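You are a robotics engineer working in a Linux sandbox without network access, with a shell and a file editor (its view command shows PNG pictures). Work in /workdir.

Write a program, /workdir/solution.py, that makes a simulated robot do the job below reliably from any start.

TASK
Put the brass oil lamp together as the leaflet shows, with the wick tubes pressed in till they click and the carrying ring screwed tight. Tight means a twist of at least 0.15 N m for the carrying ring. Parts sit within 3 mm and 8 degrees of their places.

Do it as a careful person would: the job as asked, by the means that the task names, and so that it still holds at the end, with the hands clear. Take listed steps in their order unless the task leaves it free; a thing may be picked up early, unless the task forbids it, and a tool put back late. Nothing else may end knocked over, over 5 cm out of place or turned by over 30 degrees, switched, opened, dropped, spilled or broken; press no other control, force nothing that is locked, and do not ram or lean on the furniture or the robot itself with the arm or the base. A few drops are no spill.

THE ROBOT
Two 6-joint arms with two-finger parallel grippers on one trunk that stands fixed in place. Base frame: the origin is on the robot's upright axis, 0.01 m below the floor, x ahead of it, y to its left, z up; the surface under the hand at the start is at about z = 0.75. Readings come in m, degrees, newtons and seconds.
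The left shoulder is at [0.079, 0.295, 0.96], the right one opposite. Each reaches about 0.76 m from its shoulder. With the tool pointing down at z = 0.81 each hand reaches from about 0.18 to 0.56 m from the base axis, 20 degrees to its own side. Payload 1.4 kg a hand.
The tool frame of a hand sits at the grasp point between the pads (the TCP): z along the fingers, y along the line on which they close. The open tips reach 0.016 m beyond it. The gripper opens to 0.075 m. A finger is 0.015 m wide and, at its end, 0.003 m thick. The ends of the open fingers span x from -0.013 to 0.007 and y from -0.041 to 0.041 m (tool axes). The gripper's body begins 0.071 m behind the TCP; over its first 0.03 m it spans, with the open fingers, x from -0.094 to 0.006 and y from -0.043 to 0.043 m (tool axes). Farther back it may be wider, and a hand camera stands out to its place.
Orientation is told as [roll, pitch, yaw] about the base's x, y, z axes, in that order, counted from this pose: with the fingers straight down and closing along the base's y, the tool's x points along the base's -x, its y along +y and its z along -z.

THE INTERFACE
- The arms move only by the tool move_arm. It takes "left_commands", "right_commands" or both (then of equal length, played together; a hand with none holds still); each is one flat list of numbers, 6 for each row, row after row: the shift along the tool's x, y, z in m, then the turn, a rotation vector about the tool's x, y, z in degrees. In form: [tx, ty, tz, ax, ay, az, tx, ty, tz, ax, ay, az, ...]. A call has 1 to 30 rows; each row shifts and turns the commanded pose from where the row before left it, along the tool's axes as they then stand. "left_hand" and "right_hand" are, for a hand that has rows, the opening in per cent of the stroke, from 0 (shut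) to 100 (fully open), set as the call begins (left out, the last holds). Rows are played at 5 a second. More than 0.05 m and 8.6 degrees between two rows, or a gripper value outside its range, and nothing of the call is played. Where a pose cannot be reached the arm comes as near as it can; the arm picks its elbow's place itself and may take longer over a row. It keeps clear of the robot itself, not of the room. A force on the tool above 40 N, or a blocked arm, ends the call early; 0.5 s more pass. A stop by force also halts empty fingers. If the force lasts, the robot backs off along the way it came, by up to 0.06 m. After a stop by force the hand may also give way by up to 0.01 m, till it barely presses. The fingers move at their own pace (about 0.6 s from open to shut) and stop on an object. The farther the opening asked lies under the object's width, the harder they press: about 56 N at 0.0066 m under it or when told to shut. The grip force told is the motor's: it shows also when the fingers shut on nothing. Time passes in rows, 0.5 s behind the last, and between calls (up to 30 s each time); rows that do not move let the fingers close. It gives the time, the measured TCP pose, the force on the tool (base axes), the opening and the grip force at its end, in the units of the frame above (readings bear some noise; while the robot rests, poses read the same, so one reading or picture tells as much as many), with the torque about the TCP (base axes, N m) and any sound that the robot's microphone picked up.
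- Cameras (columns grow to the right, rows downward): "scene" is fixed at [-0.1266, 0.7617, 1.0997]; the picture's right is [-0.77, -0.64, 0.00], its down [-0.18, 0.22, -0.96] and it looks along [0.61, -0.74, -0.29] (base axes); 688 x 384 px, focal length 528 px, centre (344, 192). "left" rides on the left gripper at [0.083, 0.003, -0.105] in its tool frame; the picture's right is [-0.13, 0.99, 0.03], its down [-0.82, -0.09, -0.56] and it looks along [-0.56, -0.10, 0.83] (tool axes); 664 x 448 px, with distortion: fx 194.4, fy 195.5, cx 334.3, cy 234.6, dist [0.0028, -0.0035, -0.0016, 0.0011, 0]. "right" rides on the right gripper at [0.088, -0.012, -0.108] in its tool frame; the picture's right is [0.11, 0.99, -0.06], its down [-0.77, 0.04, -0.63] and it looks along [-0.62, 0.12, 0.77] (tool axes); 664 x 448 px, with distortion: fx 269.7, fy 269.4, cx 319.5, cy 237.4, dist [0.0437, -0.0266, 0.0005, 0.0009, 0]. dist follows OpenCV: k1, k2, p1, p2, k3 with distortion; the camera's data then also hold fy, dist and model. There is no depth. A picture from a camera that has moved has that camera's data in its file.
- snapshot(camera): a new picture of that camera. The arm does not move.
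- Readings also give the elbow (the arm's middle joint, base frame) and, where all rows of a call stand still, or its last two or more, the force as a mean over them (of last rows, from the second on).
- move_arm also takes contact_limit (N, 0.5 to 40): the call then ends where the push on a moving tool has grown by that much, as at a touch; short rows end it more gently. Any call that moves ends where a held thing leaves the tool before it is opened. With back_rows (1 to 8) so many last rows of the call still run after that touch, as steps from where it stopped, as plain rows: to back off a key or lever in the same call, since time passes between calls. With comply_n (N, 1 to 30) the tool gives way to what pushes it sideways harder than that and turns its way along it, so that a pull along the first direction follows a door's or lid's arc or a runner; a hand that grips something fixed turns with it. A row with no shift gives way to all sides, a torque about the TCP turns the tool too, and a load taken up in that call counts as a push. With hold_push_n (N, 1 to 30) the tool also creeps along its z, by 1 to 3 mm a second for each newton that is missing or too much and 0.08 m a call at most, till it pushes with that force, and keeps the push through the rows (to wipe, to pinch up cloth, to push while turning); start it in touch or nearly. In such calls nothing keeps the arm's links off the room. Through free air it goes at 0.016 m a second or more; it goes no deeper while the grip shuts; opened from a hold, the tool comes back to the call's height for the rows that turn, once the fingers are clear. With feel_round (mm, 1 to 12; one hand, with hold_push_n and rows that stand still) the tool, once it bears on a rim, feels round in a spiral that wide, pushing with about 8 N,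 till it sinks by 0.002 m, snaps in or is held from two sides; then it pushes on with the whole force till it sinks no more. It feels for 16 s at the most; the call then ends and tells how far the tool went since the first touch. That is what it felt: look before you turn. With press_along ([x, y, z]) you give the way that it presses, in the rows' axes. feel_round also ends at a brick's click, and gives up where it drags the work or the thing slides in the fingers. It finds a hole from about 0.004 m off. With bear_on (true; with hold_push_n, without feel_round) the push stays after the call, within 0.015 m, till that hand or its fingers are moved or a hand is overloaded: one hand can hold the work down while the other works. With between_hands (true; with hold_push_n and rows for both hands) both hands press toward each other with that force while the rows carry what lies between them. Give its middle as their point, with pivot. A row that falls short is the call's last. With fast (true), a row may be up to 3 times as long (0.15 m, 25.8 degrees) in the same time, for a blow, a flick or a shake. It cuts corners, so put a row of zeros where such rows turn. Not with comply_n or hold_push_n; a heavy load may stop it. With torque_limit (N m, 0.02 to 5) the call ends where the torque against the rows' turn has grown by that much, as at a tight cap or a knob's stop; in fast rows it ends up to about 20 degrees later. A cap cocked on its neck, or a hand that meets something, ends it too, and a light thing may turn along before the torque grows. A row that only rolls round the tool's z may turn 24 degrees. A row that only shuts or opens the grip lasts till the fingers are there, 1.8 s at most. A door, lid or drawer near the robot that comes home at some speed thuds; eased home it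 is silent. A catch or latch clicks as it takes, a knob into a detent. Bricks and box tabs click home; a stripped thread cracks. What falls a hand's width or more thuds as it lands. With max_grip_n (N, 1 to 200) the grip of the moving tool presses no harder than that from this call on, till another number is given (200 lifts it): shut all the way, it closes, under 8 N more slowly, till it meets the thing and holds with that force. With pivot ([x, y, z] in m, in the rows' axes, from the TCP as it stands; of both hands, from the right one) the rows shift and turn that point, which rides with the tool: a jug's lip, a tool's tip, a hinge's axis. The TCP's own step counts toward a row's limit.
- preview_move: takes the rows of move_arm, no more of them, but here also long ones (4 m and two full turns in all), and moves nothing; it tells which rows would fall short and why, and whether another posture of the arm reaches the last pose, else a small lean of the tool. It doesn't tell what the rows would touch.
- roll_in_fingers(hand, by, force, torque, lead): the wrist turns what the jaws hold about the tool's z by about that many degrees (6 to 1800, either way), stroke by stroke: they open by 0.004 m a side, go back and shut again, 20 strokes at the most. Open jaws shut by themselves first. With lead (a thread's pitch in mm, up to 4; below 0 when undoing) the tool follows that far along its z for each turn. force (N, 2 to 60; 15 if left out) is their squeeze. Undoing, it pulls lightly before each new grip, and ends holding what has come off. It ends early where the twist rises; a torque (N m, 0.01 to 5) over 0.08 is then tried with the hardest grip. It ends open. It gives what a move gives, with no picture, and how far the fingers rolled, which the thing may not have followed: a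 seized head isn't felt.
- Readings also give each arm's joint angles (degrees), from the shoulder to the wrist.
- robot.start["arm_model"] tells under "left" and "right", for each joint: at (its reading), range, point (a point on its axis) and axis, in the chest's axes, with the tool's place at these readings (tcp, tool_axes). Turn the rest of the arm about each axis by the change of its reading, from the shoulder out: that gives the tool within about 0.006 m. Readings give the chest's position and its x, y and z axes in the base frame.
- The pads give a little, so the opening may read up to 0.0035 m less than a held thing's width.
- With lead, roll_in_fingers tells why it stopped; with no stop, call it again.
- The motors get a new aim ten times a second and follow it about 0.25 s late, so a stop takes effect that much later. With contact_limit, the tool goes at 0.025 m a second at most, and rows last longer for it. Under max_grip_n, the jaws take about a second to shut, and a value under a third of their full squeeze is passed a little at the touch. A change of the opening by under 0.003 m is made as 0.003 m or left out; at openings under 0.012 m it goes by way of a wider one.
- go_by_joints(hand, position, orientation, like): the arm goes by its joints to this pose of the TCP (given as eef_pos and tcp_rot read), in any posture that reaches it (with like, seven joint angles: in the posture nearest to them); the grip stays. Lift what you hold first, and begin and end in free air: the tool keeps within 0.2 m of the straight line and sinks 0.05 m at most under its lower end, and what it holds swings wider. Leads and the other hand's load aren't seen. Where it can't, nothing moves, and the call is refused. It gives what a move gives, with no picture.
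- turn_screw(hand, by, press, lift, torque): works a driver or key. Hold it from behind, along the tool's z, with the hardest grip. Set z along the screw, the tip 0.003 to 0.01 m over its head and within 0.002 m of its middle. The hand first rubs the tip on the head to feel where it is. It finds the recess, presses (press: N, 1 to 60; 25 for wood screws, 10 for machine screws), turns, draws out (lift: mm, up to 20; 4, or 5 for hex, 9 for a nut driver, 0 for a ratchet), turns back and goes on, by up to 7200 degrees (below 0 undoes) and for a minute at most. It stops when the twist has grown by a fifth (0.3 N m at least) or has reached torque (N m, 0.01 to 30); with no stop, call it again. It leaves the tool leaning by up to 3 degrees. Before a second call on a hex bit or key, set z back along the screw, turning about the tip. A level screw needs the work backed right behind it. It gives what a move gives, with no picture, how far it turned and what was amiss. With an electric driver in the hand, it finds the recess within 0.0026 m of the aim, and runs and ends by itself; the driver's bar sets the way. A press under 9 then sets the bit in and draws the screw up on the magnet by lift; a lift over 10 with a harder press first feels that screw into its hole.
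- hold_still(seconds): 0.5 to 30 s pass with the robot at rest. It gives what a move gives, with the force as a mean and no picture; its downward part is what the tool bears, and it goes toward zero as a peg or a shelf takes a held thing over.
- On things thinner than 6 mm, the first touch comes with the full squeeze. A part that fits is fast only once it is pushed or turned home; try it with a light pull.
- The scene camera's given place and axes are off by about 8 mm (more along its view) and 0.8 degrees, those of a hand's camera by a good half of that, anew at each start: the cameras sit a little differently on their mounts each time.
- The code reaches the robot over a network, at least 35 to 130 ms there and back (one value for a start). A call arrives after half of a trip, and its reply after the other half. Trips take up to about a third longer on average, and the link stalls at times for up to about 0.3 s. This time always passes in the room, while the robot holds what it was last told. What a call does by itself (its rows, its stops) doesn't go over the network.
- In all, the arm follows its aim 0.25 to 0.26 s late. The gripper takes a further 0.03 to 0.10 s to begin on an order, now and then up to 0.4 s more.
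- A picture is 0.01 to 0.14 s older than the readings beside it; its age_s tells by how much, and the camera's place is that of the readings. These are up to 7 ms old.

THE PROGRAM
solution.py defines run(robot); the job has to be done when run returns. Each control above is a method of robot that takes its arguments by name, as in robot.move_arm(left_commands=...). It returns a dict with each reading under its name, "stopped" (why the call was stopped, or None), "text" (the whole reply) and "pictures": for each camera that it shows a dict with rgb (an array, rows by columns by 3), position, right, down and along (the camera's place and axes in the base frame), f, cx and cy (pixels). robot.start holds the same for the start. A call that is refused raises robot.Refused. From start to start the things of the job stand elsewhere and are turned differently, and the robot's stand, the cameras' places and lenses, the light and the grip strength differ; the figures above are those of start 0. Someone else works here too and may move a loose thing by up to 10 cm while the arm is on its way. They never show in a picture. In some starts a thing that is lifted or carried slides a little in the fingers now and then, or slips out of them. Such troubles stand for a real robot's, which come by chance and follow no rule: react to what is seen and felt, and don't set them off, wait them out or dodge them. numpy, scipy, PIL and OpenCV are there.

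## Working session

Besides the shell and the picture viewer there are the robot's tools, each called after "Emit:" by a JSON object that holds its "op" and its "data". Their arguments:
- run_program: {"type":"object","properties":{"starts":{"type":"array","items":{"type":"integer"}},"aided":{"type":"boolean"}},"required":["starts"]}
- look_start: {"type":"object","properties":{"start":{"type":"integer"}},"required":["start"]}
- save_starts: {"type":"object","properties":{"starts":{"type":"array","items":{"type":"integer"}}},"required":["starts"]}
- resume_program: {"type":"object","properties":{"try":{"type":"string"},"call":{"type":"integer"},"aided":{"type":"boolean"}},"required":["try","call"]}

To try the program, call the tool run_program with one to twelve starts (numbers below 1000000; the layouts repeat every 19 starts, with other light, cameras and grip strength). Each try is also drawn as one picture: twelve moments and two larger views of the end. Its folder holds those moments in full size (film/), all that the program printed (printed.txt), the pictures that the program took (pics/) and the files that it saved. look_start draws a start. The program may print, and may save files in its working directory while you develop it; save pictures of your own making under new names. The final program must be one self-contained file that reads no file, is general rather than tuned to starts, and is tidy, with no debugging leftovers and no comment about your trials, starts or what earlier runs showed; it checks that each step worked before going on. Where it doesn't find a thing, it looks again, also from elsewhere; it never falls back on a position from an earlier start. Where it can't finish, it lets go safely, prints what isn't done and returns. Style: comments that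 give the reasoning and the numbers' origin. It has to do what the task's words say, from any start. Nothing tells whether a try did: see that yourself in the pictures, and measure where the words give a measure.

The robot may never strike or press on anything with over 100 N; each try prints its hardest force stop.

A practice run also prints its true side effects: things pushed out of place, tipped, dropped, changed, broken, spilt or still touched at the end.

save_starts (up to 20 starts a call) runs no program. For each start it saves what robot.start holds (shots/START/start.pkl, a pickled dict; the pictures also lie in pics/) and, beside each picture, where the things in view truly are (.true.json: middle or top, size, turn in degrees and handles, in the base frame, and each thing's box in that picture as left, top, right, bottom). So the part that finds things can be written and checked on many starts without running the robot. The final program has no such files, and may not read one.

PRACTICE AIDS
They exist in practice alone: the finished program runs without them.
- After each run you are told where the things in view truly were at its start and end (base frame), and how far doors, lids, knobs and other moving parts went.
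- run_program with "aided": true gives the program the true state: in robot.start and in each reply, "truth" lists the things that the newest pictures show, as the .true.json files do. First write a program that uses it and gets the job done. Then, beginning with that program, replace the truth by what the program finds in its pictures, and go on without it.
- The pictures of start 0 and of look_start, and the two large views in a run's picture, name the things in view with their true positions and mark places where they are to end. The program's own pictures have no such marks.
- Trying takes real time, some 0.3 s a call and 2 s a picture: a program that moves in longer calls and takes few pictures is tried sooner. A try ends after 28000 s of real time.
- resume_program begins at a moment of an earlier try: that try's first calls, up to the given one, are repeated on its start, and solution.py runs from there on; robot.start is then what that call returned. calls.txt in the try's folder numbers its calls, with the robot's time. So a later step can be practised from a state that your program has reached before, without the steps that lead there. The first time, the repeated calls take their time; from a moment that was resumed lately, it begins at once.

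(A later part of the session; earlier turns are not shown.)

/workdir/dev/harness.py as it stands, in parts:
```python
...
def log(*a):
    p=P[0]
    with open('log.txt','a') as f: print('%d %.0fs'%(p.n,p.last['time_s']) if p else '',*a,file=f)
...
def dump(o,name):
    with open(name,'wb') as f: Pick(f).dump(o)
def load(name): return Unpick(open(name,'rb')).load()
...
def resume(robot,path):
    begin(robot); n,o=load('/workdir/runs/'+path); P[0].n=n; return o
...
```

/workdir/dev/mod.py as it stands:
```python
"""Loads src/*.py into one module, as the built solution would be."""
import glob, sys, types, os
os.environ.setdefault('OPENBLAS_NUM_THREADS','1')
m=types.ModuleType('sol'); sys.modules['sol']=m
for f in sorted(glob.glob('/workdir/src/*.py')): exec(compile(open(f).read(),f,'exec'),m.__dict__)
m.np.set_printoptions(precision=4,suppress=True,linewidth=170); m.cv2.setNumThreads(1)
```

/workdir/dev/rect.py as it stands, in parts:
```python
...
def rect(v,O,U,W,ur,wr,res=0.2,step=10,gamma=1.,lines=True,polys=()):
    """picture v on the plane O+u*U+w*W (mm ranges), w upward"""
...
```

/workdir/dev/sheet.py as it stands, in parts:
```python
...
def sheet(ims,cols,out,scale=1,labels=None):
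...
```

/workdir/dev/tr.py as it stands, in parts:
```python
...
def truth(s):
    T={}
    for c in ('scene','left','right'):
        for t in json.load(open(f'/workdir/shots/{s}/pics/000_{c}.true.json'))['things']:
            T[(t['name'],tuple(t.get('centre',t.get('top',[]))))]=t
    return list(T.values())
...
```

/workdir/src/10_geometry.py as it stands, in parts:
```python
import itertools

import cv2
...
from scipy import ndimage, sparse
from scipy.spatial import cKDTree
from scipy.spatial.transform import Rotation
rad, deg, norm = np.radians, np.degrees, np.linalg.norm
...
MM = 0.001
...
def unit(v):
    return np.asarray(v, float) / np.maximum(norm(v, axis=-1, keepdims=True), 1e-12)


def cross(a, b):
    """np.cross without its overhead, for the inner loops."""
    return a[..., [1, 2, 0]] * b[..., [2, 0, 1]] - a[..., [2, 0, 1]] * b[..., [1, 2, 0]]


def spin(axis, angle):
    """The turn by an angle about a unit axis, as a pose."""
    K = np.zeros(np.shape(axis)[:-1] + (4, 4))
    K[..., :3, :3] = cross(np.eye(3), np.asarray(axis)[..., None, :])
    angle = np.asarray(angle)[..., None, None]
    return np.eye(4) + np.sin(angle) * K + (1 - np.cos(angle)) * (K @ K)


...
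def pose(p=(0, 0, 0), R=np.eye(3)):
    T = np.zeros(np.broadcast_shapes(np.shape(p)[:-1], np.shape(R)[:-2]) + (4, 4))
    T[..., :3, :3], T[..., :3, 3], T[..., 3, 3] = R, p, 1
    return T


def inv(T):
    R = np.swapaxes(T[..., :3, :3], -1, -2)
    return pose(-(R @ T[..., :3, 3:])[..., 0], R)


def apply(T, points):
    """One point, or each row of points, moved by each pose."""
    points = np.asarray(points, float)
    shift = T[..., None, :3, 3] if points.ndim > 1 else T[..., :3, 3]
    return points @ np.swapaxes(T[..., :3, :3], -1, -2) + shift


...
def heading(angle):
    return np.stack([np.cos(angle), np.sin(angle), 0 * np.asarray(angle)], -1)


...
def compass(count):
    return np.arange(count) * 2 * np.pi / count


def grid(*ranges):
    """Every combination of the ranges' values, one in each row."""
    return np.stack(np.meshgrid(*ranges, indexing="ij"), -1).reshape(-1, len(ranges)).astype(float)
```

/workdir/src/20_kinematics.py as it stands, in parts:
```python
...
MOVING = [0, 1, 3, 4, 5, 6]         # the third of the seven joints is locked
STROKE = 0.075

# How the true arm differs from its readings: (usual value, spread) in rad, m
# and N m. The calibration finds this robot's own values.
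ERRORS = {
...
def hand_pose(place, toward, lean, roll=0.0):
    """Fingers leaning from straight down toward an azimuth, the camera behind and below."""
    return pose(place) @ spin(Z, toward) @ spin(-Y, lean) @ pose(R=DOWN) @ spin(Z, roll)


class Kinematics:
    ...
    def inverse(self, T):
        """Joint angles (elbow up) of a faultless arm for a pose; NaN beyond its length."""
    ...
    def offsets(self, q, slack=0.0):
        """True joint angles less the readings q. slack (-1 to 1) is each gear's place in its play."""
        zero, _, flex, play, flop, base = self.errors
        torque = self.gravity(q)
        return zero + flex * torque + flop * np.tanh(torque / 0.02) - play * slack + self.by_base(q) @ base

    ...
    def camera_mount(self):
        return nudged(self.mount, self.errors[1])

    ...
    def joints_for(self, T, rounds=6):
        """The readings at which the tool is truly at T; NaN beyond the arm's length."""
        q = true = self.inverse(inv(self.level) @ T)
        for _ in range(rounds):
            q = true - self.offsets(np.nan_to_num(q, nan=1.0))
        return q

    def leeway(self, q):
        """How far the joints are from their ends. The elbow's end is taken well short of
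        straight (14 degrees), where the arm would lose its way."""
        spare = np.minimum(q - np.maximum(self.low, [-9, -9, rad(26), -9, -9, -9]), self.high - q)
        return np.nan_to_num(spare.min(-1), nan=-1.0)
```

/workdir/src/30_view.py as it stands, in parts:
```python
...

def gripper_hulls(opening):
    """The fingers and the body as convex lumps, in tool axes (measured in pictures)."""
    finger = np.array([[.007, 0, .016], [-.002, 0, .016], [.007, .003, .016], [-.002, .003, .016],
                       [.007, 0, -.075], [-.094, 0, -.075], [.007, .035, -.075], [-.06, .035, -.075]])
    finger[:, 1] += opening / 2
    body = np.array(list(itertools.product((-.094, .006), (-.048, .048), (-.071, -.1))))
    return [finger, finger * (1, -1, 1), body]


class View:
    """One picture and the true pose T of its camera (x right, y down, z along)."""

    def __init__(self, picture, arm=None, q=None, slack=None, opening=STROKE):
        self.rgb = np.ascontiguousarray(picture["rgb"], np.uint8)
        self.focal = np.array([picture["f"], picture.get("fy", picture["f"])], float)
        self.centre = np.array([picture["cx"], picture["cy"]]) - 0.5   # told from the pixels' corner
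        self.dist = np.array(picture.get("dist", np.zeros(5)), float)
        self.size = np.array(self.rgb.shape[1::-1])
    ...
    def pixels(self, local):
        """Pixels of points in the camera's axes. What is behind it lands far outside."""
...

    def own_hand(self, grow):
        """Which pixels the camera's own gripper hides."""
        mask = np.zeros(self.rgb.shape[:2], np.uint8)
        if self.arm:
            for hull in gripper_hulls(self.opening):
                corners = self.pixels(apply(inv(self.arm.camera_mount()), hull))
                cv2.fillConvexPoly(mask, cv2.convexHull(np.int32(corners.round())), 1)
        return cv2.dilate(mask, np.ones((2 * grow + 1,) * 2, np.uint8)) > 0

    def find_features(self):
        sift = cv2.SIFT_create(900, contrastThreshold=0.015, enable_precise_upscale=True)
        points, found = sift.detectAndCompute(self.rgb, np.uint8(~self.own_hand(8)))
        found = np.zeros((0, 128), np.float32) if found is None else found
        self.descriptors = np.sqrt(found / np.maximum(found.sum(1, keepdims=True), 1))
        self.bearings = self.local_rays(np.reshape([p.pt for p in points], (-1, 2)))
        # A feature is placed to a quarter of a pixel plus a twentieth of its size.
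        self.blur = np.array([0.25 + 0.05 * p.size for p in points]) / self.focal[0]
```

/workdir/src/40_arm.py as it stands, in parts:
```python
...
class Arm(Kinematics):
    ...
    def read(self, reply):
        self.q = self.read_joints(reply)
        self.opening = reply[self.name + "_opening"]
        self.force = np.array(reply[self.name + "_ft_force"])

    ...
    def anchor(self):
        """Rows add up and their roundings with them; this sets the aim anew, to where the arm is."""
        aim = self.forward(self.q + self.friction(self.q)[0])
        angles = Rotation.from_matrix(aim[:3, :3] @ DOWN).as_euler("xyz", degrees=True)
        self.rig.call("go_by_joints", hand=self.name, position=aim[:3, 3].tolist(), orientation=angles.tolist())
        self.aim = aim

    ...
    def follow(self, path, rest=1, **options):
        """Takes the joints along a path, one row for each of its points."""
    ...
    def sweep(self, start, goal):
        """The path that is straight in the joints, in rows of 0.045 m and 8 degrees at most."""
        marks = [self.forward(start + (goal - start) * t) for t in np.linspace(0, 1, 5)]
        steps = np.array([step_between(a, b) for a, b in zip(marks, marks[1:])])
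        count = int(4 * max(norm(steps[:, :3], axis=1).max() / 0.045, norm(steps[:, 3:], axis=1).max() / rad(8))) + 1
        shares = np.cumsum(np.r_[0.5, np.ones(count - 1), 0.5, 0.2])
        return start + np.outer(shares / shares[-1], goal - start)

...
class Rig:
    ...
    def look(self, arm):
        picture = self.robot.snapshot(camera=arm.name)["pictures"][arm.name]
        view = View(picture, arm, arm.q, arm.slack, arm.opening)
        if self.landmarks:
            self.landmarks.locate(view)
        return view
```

View /workdir/tmp/a.png

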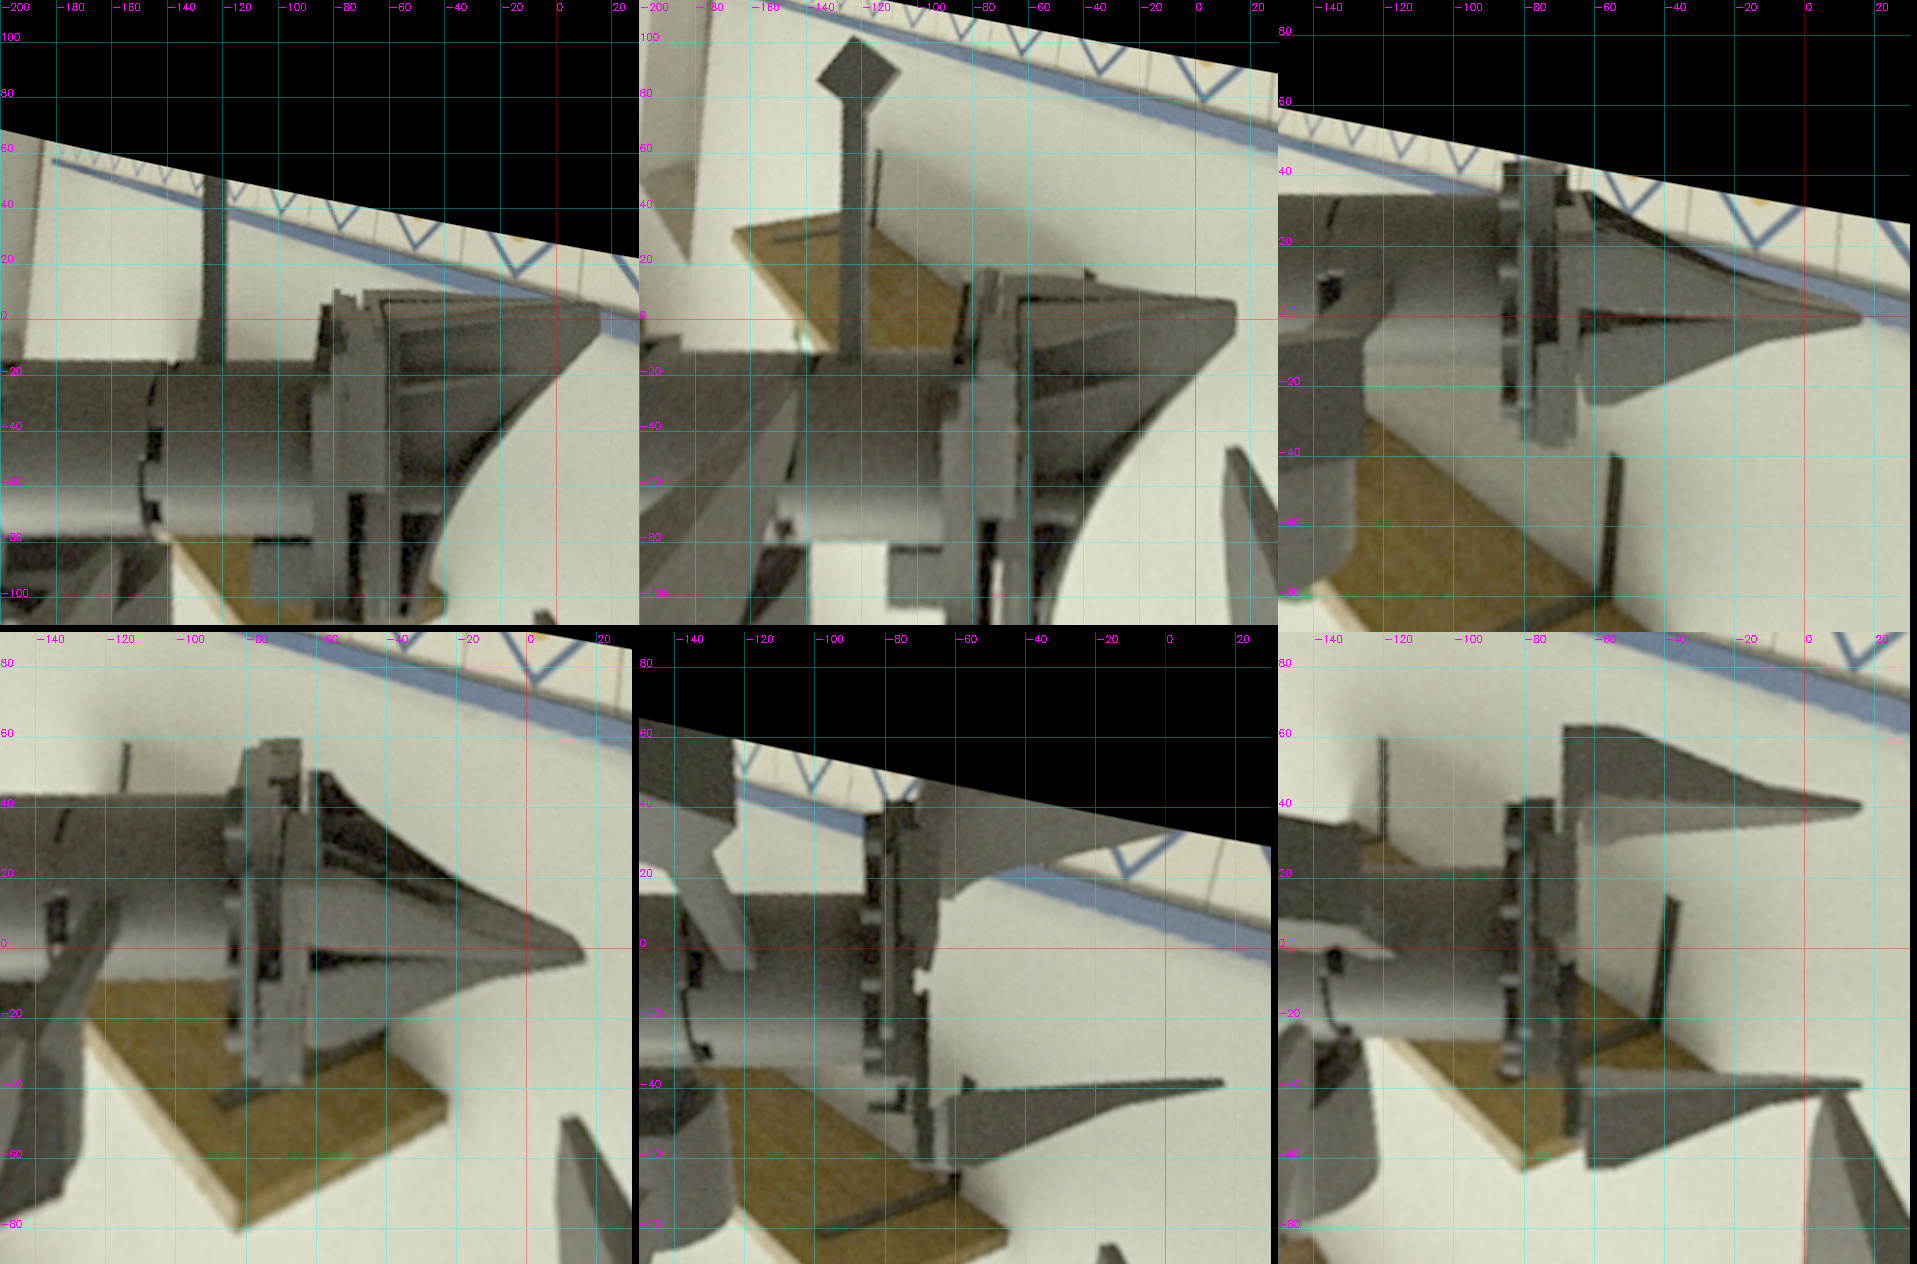

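```bash
cd /workdir
cat > src/25_solids.py <<'E'
# ------------------------------------------------------------------ solids

class Solid:
    """A body made of convex lumps, each given by its corners."""

    def __init__(self, lumps):
        self.lumps = [np.asarray(lump, float) for lump in lumps]
        ends, sides, planes = [], [], []
        for lump in self.lumps:
            hull = ConvexHull(lump)
            face, corner = np.nonzero(hull.neighbors > np.arange(hull.nsimplex)[:, None])
            normals = hull.equations[np.c_[face, hull.neighbors[face, corner]], :3]
            bent = (normals[:, 0] * normals[:, 1]).sum(1) < 1 - 1e-7
            ends.append(lump[hull.simplices[face[:, None], (corner[:, None] + [1, 2]) % 3]][bent])
            sides.append(normals[bent])
            planes.append(np.unique(hull.equations.round(7), axis=0))
        self.ends, self.sides, self.planes = (np.concatenate(a) for a in (ends, sides, planes))
        self.first = np.cumsum([0] + [len(p) for p in planes[:-1]])
        self.corners = np.vstack(self.lumps)
        self.middle = (self.corners.min(0) + self.corners.max(0)) / 2
        self.radius = norm(self.corners - self.middle, axis=1).max()

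    def depth(self, points):
        """How deep points lie in the solid; below zero outside."""
        return -np.maximum.reduceat(points @ self.planes[:, :3].T + self.planes[:, 3], self.first, -1).min(-1)

    def first_hit(self, eye, points, skin=0.0):
        """Where rays from the eye (0) through points (1) enter the solid; inf if they pass it.
        The solid counts as thicker by skin."""
        hit = np.full(len(points), np.inf)
        near = norm(cross(unit(points - eye), self.middle - eye), axis=1) < self.radius + abs(skin)
        slope = np.float32((points[near] - eye) @ self.planes[:, :3].T + 1e-12)
        at = np.float32(skin - self.planes[:, :3] @ eye - self.planes[:, 3]) / slope
        enter = np.maximum.reduceat(np.where(slope < 0, at, 0), self.first, 1)
        leave = np.minimum.reduceat(np.where(slope > 0, at, np.inf), self.first, 1)
        hit[near] = np.where(enter < leave, enter, np.inf).min(1)
        return hit

    def edges(self, eye, spacing):
        """Points on the rims and sharp creases that face the eye, hidden or not: their places,
        the edges' directions, the outward directions, and which of them are on rims."""
        facing = np.einsum("nka,na->nk", self.sides, eye - self.ends[:, 0]) > 0
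        rim = facing[:, 0] != facing[:, 1]
        chosen = np.flatnonzero(rim | facing.all(1) & ((self.sides[:, 0] * self.sides[:, 1]).sum(1) < 0.75))
        along = self.ends[chosen, 1] - self.ends[chosen, 0]
        length = norm(cross(along, unit(eye - self.ends[chosen, 0])), axis=1) + 1e-9
        marks = np.arange(spacing / 2, length.sum(), spacing)
        k = np.searchsorted(length.cumsum(), marks)
        points = self.ends[chosen[k], 1] - along[k] * ((length.cumsum()[k] - marks) / length[k])[:, None]
        return points, unit(along[k]), unit(self.sides[chosen[k]].sum(1)), rim[chosen[k]]

    @functools.cached_property
    def surface(self):
        """Points about 3 mm apart on its faces."""
        points = [self.corners]
        for lump in self.lumps:
            triangles = lump[ConvexHull(lump).simplices]
            count = int(norm(triangles - np.roll(triangles, 1, 1), axis=2).max() / 0.002) + 2
            shares = grid(np.arange(count + 1), np.arange(count + 1)) / count
            shares = np.c_[shares, 1 - shares.sum(1)][shares.sum(1) <= 1]
            points.append(thinned((shares @ triangles).reshape(-1, 3), 0.003))
        return thinned(np.vstack(points), 0.003)


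def thinned(points, spacing):
    cells = np.int64(np.floor(points / spacing)) @ [1, 2 ** 20, 2 ** 40]
    return points[np.unique(cells, return_index=True)[1]]


def lathed(*profile):
    """A lump turned about z from pairs of radius and height (mm)."""
    radii, heights = np.reshape(profile, (-1, 2)).T
    circle = heading(compass(4 * int(3 + np.sqrt(radii.max()))))
    return (radii[:, None, None] * circle + heights[:, None, None] * Z).reshape(-1, 3) * MM


def block(xs, ys, zs):
    return grid(xs, ys, zs) * MM


# The gripper in tool axes (mm), measured in the other hand's pictures. A finger is a wedge:
# at each z it spans from its slanted back edge to x = 6, and has this thickness.
FINGER_Z, FINGER_BACK, FINGER_THICK = np.array(
    [(-66, -94, 25), (-53, -94, 24), (-33, -57, 15.5), (-10, -29, 6.5), (16, -5, 3)], float).T
FINGER = Solid([np.vstack([block((FINGER_BACK[i], 6), (0, FINGER_THICK[i]), [FINGER_Z[i]]) for i in (k, k + 1)])
                for k in range(4)])
FINGERS = FINGER, Solid([lump * (1, -1, 1) for lump in FINGER.lumps])
PALM = Solid([block((-94, 6), (-43, 43), (-65, -87)), lathed(29, -87, 29, -200) - 0.044 * X])
CAMERA = Solid([block((-20, 88), (-5, 5), (-118, -128)), block((74, 102), (-12, 12), (-107, -135))])


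def hand_solids(tool, opening):
    return [(FINGERS[0], tool @ pose(Y * opening / 2)), (FINGERS[1], tool @ pose(-Y * opening / 2)), (PALM, tool)]


def hand_balls(opening):
    """Balls (x, y, z, radius) that fill the hand, for keeping it clear of things."""
    finger = []
    for z in (14.5, 11, 7, 3, -2, -8, -14, -22, -32, -44, -56):
        r = np.interp(z, FINGER_Z, FINGER_THICK) / 2
        back = np.interp(z, FINGER_Z, FINGER_BACK) + r
        finger += [(x, 500 * opening + r, z, r) for x in np.linspace(back, 6 - r, int(-back / (2 + r)) + 2)]
    finger = np.array(finger)
    return MM * np.vstack([finger, finger * (1, -1, 1, 1),
                           grid(np.linspace(-85, -3, 5), np.linspace(-34, 34, 5), [-77], [12]),
                           grid([-44], [0], [-110, -140, -175], [32]),
                           grid(np.arange(-5, 70, 10), [0], [-123], [7]), [(88, 0, -121, 17), (-85, 0, -98, 18)]])
E
cat > src/45_space.py <<'E'
# ---------------------------------------------------------------- planning

class Space:
    """The room that one arm has, with its present load, among points and over the table."""

    ROOMY = 0.025   # kept in travel: a moving arm cuts corners by up to 15 mm

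    def __init__(self, arm, points, floor, load=None):
        self.arm, self.floor = arm, floor
        self.tree = cKDTree(points, balanced_tree=False)
        self.load = np.zeros((0, 4)) if load is None else np.c_[load, np.full(len(load), MM)]
        other = arm.rig.other(arm)
        centres, radii = other.balls(other.q, hand_balls(other.opening))
        shell = unit(np.delete(grid(*[(-1, 0, 1)] * 3), 13, 0))
        self.other = cKDTree((centres[:, None] + radii[:, None, None] * shell).reshape(-1, 3))

    def distance(self, points, limit):
        return np.minimum(self.tree.query(points, distance_upper_bound=limit)[0],
                          self.other.query(points, distance_upper_bound=limit + 0.01)[0] - 0.01)

    def clearance(self, q, opening=None, enough=ROOMY, floor=True):
        """The least gap at each of these postures; gaps over enough are not told apart."""
        hand = np.vstack([hand_balls(self.arm.opening if opening is None else opening), self.load])
        centres, radii = self.arm.balls(q, hand)
        gaps = np.empty(centres.shape[:-1])
        for kind in (radii < 0.008, radii >= 0.008):
            gaps[..., kind] = self.distance(centres[..., kind, :], radii[kind].max() + enough)
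        gaps = np.minimum(gaps, centres[..., 2] - self.floor)
        return np.minimum((gaps - radii).min(-1), enough)

    def passable(self, start, goal, opening):
        """Whether a sweep is free. Where an end is tight, the gap has to grow away from it."""
        count = 2 * len(self.arm.sweep(start, goal)) + 1
        shares = (1 - np.cos(np.linspace(0, np.pi, count))) / 2
        path = start + np.outer(shares, goal - start)
        if self.clearance(path[count // 6::count // 3], opening, 0.002).min() <= 0:
            return False
        gaps, way = self.clearance(path, opening), 0.015 * (count - 5) * shares
        wanted = np.minimum(gaps[0] + 0.12 * way, gaps[-1] + 0.12 * way[::-1])
        return np.all(gaps >= np.minimum(0.8 * self.ROOMY, wanted - 0.2 * np.abs(wanted)))

    def route(self, goal, opening=None):
        """The postures through which to sweep to a goal, by way of raised ones; None if blocked."""
        start = self.arm.q
        lifts = [(0, -a, b, a - b - c, 0, 0) for a, b, c in
                 ((.12, 0, 0), (.25, -.05, 0), (.3, .3, 0), (.4, -.2, .3), (.7, .3, .1), (.7, -.1, .5), (0, -.4, .3))]
        nodes = np.array([start + share * (goal - start) + lift for share in (0, 0.5, 1) for lift in lifts])
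        nodes = np.clip(nodes, np.maximum(self.arm.low + 0.03, [-9, -0.6, -9, -9, -9, -9]), self.arm.high - 0.03)
        nodes = np.vstack([start, goal, nodes[self.clearance(nodes, opening) >= 0.8 * self.ROOMY], PARK])
        lengths = norm((nodes[:, None] - nodes) * JOINT_COST, axis=2) + 0.05
        free = set()
        for _ in range(60):
            total, before = sparse.csgraph.dijkstra(lengths, indices=0, return_predecessors=True)
            if np.isinf(total[1]):
                break
            chain = [1]
            while chain[0]:
                chain.insert(0, before[chain[0]])
            for a, b in zip(chain, chain[1:]):
                if (a, b) not in free and not self.passable(nodes[a], nodes[b], opening):
                    lengths[a, b] = np.inf
                    break
                free.add((a, b))
            else:
                return nodes[chain]
        return None

    def travel(self, goal, opening=None):
        """Goes to a posture, setting the fingers on the way. Tells whether there was a way."""
        stops = self.route(goal, max(self.arm.opening, opening or 0))
        if stops is not None:
            self.arm.anchor()
            self.arm.follow(np.vstack([self.arm.sweep(a, b) for a, b in zip(stops, stops[1:])]), 2, opening=opening)
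        return stops is not None
E
python - <<'E'
p='/workdir/src/10_geometry.py'; s=open(p).read()
s=s.replace("import itertools\n","import functools\nimport itertools\n").replace("import cKDTree","import ConvexHull, cKDTree")
open(p,'w').write(s)
p='/workdir/src/30_view.py'; s=open(p).read()
a=s.index("def gripper_hulls"); b=s.index("class View")
s=s[:a]+s[b:]
a=s.index("    def own_hand"); b=s.index("    def find_features")
s=s[:a]+'''    def shadow(self, solids, grow=0):
        """Which pixels these solids, each with its pose, cover."""
        mask = np.zeros(self.rgb.shape[:2], np.uint8)
        for solid, T in solids:
            for lump in solid.lumps:
                local = apply(inv(self.T) @ T, lump)
                if local[:, 2].min() > 0.005:
                    cv2.fillConvexPoly(mask, cv2.convexHull(np.int32(16 * self.pixels(local))), 1, shift=4)
        return cv2.dilate(mask, np.ones((2 * grow + 1,) * 2, np.uint8)) > 0

    def own_hand(self, grow):
        return self.shadow(hand_solids(self.tool, self.opening), grow)

'''+s[b:]
open(p,'w').write(s)
p='/workdir/src/20_kinematics.py'; s=open(p).read()
s=s.replace('''STROKE = 0.075
''','''STROKE = 0.075
PARK = rad([-38, -5, 97, 78, 90, 0])   # high and to the arm's own side
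JOINT_COST = np.array([1, 1, 0.8, 0.5, 0.5, 0.4])
''')
s+='''
    def balls(self, q, hand):
        """Centres and radii of the hand's balls, and of some more that fill the links."""
        points, axes, T = self.chain(q + self.offsets(q))
        shares = np.linspace(0, 1, 7)[:, None]
        elbow, fore, wrist = (points[..., k:k + 1, :] for k in (2, 3, 4))
        links = [elbow + shares * (fore - elbow), wrist - 0.055 * self.sign * axes[..., 4:5, :]]
        centres = np.concatenate([apply(T, hand[:, :3])] + links, -2)
        return apply(self.level, centres), np.r_[hand[:, 3], np.full(8, 0.045)]
'''
open(p,'w').write(s)
E
cat > solution.py <<'E'
import sys; sys.path.insert(0,'/workdir/dev')
from harness import *; import tr
def cloud():
    P=[]
    for t in tr.truth(14):
        s=np.array(t['size'])/2; c=np.array(t['centre'])
        if t['name']=='lamp foot': P.append(c+grid([-.005,.005],[-.005,.005],np.arange(-.1,.105,.005))); s[2]=.015; c[2]=.753
        if t['name'] in('wick tube','snuffer cap'): s[:]=.016
        P.append(apply(pose(c)@spin(Z,rad(t['yaw'])),grid(*[np.linspace(-x,x,int(x/.003)+2) for x in s])))
    P.append(np.array([.44,-.325,.78])+grid(*[np.linspace(-.035,.035,9)]*3))
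    P.append(grid(np.arange(0,.16,.01),np.arange(-.45,.45,.01),[.8,.85]))
    return np.vstack(P)
def run(robot):
    rig=resume(robot,'013_start14/ck_cal.pkl'); a,b=rig.arms; V=[]; C=cloud(); L=rig.landmarks.points
    C=np.vstack([C,L[(L[:,0]>.66)&(L[:,2]>.76)]])
    T={t['name']:np.array(t['centre']) for t in tr.truth(14)}
    jobs=[('foot',T['lamp foot']-Z*.085,.15),('rodtop',T['lamp foot']+Z*.095,.065),('baluster',T['brass baluster'],.085),('font',T['four-spout oil font'],.12),('lid',T['font lid'],.08),('arm',T['shade arm'],.13),
      ('shield',np.array([.556,-.313,.785]),.12),('ring',np.array([.44,-.325,.785]),.1),('tube',np.array([.354,.08,.746]),.065),('cap',np.array([.431,.165,.751]),.07),('dish',T['drip dish'],.12),('ball',T['ribbed ball'],.1)]
    for name,p,d in jobs:
        G=grid(compass(36),rad(np.arange(-20,100,7)),rad([-90,-60,-30,0,30,60,90]),[d,d*1.2,d*1.45,d*1.8,d*2.2])
        Tt=hand_pose(p,G[:,0],G[:,1],G[:,2]); m=b.camera_mount()[:3,3]
        Tt=Tt@pose(-(m+G[:,3:]*unit([-.36,0,.93]))); eye=apply(Tt,m); dirs=unit(eye-p); el=deg(np.arcsin(dirs[:,2]))
        ok=(b.leeway(b.inverse(Tt))>-.1)&(eye[:,2]>.76); G,Tt,eye,dirs,el=G[ok],Tt[ok],eye[ok],dirs[ok],el[ok]
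        Q=b.joints_for(Tt); ok=(b.leeway(Q)>.04)&(Q[:,1]>-.5); seen=[]
        for want in (5,5,25,85):
            S=Space(b,C,.738); t=time.time()
            cost=np.abs(el-want)/12+3*np.log(G[:,3]/d)+.1*np.abs(G[:,2])+sum(3*np.maximum(0,dirs@s-.3) for s in seen)*(want<80)+1e3*~ok
            for i in np.argsort(cost)[:1500]:
                if ok[i] and S.clearance(Q[i])>.011 and S.travel(Q[i]):
                    b.follow([b.q],rest=0); V.append((name,rig.look(b))); log(name,round(el[i]),G[i,3].round(3),round(time.time()-t,1)); seen.append(dirs[i]); break
        dump(V,'close.pkl')
E
```

```text
(no output)
```

Emit:
{"op": "resume_program", "data": {"try": "013_start14", "call": 71}}

```text
start 14: the program ran to its end; ended at 490 s after 198 calls; force stops 0; side effects: none; picture: runs/016_start14/film.png
truly, at the start (base frame, m): lamp foot middle [0.466, 0.017, 0.84], turned -89.0 degrees; brass baluster middle [0.597, 0.005, 0.76], turned -157.0 degrees; drip dish middle [0.487, 0.241, 0.748], turned -67.0 degrees; ribbed ball middle [0.437, 0.335, 0.749], turned -149.0 degrees; four-spout oil font middle [0.427, -0.194, 0.756], turned 113.0 degrees; font lid middle [0.317, -0.083, 0.749], turned -123.0 degrees; snuffer cap middle [0.33, 0.478, 0.751], turned -128.0 degrees; snuffer cap middle [0.496, 0.152, 0.751], turned -135.0 degrees; snuffer cap middle [0.522, 0.303, 0.745], turned -9.0 degrees; snuffer cap middle [0.431, 0.165, 0.751], turned 158.0 degrees; shade arm middle [0.709, -0.063, 0.759], turned -145.0 degrees; brass shield middle [0.497, -0.319, 0.78], turned -173.0 degrees; brass shield middle [0.556, -0.313, 0.78], turned -77.0 degrees; wick tube middle [0.502, 0.346, 0.746], turned 131.0 degrees; wick tube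 middle [0.205, 0.234, 0.746], turned 176.0 degrees; wick tube middle [0.354, 0.08, 0.746], turned 175.0 degrees
truly, at the end (base frame, m): lamp foot middle [0.466, 0.017, 0.84], turned -89.0 degrees; brass baluster middle [0.597, 0.005, 0.76], turned -157.0 degrees; drip dish middle [0.487, 0.241, 0.748], turned -67.0 degrees; ribbed ball middle [0.437, 0.335, 0.749], turned -149.0 degrees; four-spout oil font middle [0.427, -0.194, 0.756], turned 113.0 degrees; font lid middle [0.317, -0.083, 0.749], turned -123.0 degrees; snuffer cap middle [0.33, 0.478, 0.751], turned -128.0 degrees; snuffer cap middle [0.496, 0.152, 0.751], turned -135.0 degrees; snuffer cap middle [0.522, 0.303, 0.745], turned -9.0 degrees; snuffer cap middle [0.431, 0.165, 0.751], turned 158.0 degrees; shade arm middle [0.709, -0.063, 0.759], turned -145.0 degrees; wick tube middle [0.502, 0.346, 0.746], turned 131.0 degrees; wick tube middle [0.205, 0.234, 0.746], turned 176.0 degrees; wick tube middle [0.285, 0.096, 0.746], turned 110.0 degrees; wick holder block middle [0.306, 0.311, 0.749], turned -98.0 degrees; leaflet middle [0.69, 0.326, 0.871], turned -69.0 degrees
```

```bash
cd /workdir/dev && cat ../runs/016_start14/log.txt | cut -d' ' -f3- | cut -c1-100 | tr '\n' ';'; python - <<'E'
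from harness import *; from sheet import sheet
V=load('../runs/016_start14/close.pkl')
sheet([v.rgb[:260,130:530,::-1][::-1,::-1] for n,v in V],8,'../tmp/a.png',0.6,[f'{k} {v.support}' for k,(n,v) in enumerate(V)])
E
```

```text
foot 5 0.15 7.9;foot 5 0.15 10.6;foot 19 0.18 7.2;foot 79 0.18 5.9;rodtop 5 0.065 5.8;rodtop 5 0.065 4.8;rodtop 28 0.065 7.2;rodtop 82 0.065 4.0;baluster 5 0.085 6.6;baluster 21 0.085 7.5;baluster 21 0.085 5.0;baluster 79 0.153 4.8;font 5 0.12 6.6;font 12 0.144 5.7;font 33 0.174 7.6;font 82 0.174 6.3;lid 12 0.08 6.0;lid 12 0.08 5.0;lid 26 0.08 6.2;arm 5 0.13 6.4;arm 7 0.13 4.4;arm 27 0.188 6.4;arm 49 0.188 7.1;shield 5 0.12 5.1;shield 5 0.12 7.9;shield 26 0.12 4.6;shield 82 0.12 4.4;ring 7 0.1 6.3;ring 0 0.1 5.7;ring 48 0.1 9.2;ring 82 0.12 4.1;tube 12 0.078 8.9;tube 7 0.117 5.9;tube 26 0.094 6.7;tube 82 0.143 6.2;cap 7 0.084 6.9;cap 5 0.154 4.9;cap 28 0.126 6.6;cap 82 0.154 4.2;dish 12 0.12 6.2;dish 5 0.174 4.3;dish 21 0.174 5.4;dish 55 0.216 3.9;ball 5 0.145 4.9;ball 7 0.145 4.7;ball 27 0.18 5.6;ball 43 0.18 3.6;
```

View /workdir/tmp/a.png

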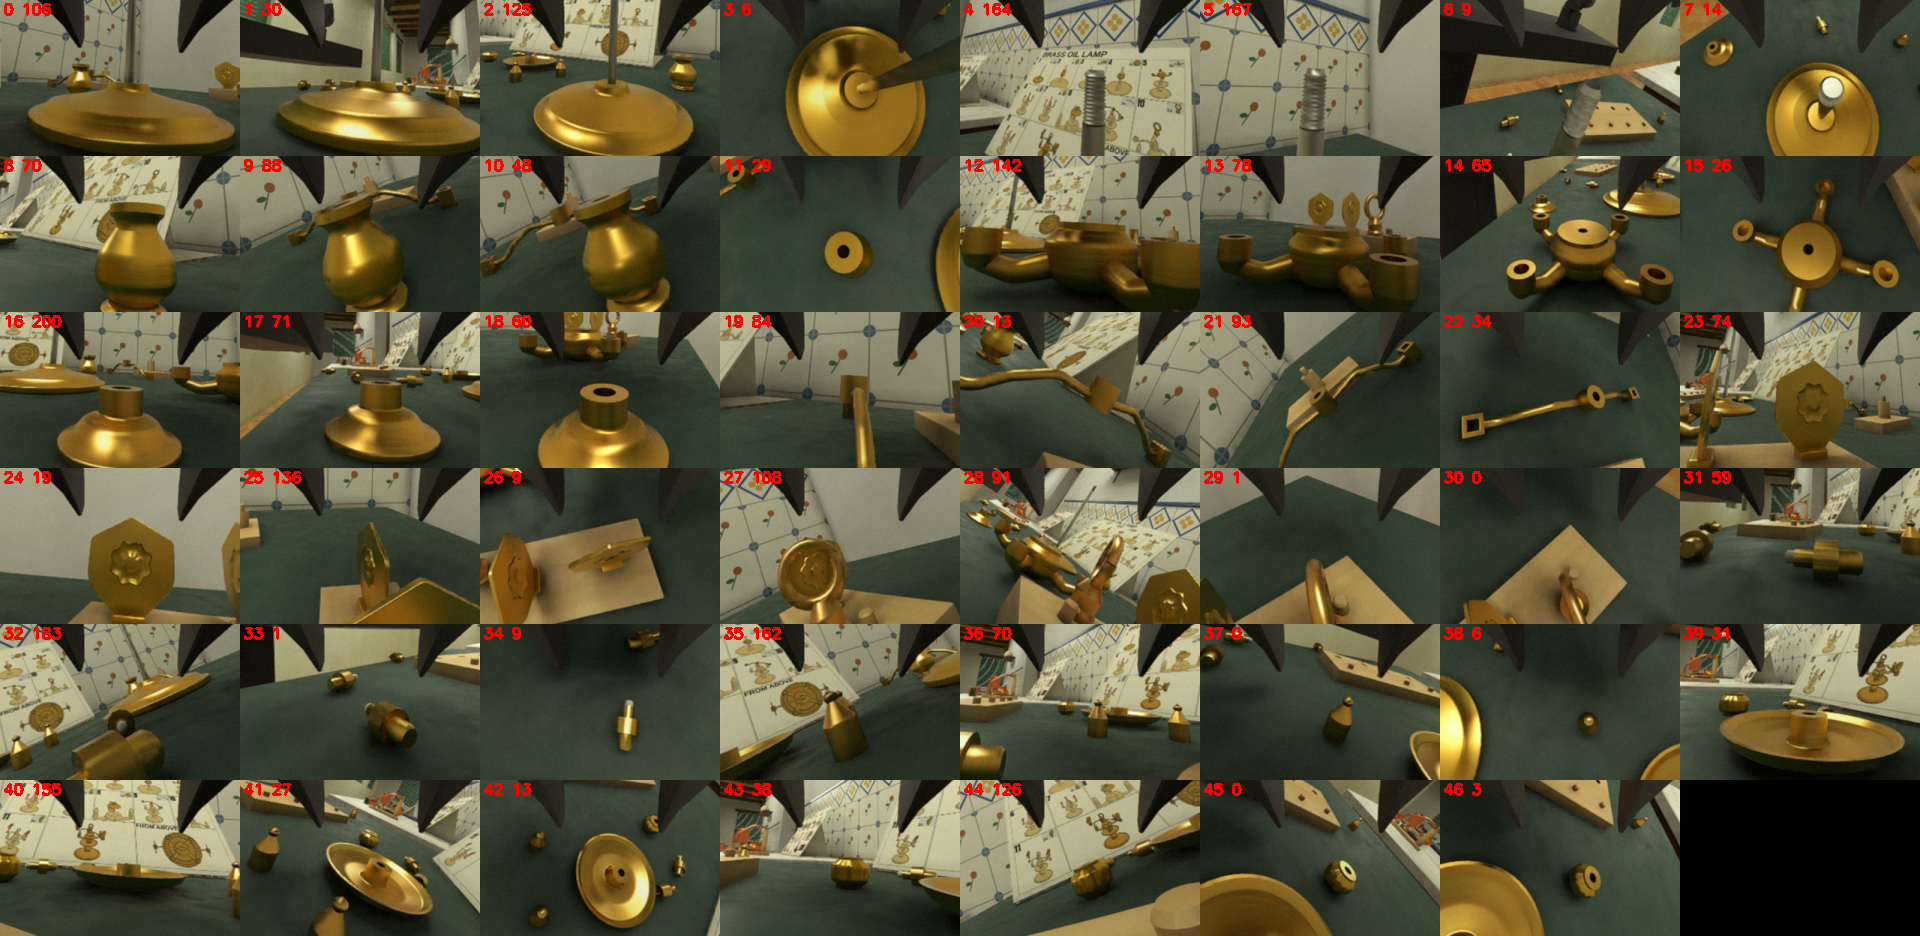

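```bash
cd /workdir/dev && cat >> rect.py <<'E'
def side(v,p,ur,wr,res,**k):
    d=p-v.place; return rect(v,p,unit(np.cross(d,Z)),Z,ur,wr,res,**k)
E
python - <<'E'
from rect import *
V=[v for n,v in load('../runs/016_start14/close.pkl')]
p=np.array([.466,.017,.942]); I=[side(V[k],p,(-15,15),(-24,10),.07,step=5) for k in (4,5,6)]+[rect(V[7],p,X,Y,(-15,15),(-17,17),.07,step=5)]
for k in (4,5,6,7): print(unit(np.cross(p-V[k].place,Z)),V[k].place-p)
sheet(I,4,'../tmp/a.png')
E
```

```text
[ 0.7506 -0.6608  0.    ] [-0.0433 -0.0492 -0.003 ]
[-0.4668 -0.8844  0.    ] [-0.0557  0.0294 -0.0024]
[ 0.7449  0.6672 -0.    ] [ 0.037  -0.0413  0.0235]
[ 0.6428  0.766  -0.    ] [ 0.0084 -0.007   0.0583]
```

View /workdir/tmp/a.png

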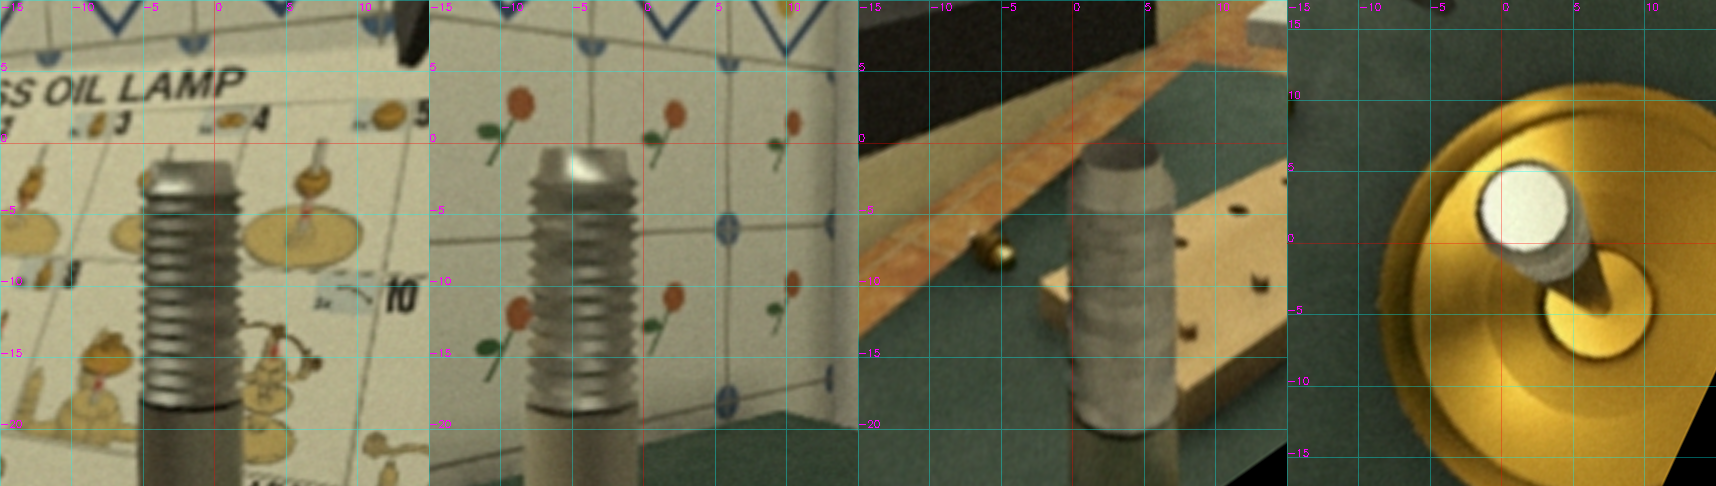

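```bash
cd /workdir/dev && python - <<'E'
from rect import *
V=[v for n,v in load('../runs/016_start14/close.pkl')]
o=np.array([.0014,.004,0]); z=.737
P=lambda x,y: np.array([x,y,z])+o
I=[side(V[0],P(.466,.017),(-75,75),(-12,36),.16,step=10,gamma=.7),side(V[39],P(.487,.241),(-55,55),(-8,27),.117,step=10,gamma=.7),side(V[40],P(.487,.241),(-55,55),(-8,27),.117,step=10,gamma=.7),side(V[1],P(.466,.017),(-75,75),(-12,36),.16,step=10,gamma=.7)]
sheet(I,2,'../tmp/a.png'); A=cv2.imread('../tmp/a.png')
I=[side(V[8],P(.597,.005),(-25,25),(-5,50),.107,step=5,gamma=.7),side(V[17],P(.317,-.083),(-27,27),(-15,40),.115,step=5,gamma=.7),side(V[43],P(.437,.335),(-20,20),(-10,32),.085,step=5,gamma=.6),side(V[35],P(.431,.165),(-18,18),(-6,33),.077,step=5,gamma=.6),
 side(V[31],P(.354,.08),(-20,20),(-12,28),.085,step=5,gamma=.6),rect(V[34],P(.354,.08)+Z*.008,X,Y,(-20,20),(-20,20),.085,step=5,gamma=.6),rect(V[18],P(.317,-.083)+Z*.022,X,Y,(-15,15),(-15,15),.064,step=5),rect(V[11],P(.597,.005)+Z*.045,X,Y,(-20,20),(-20,20),.085,step=5)]
sheet(I,4,'../tmp/b.png')
E
```

```text
(no output)
```

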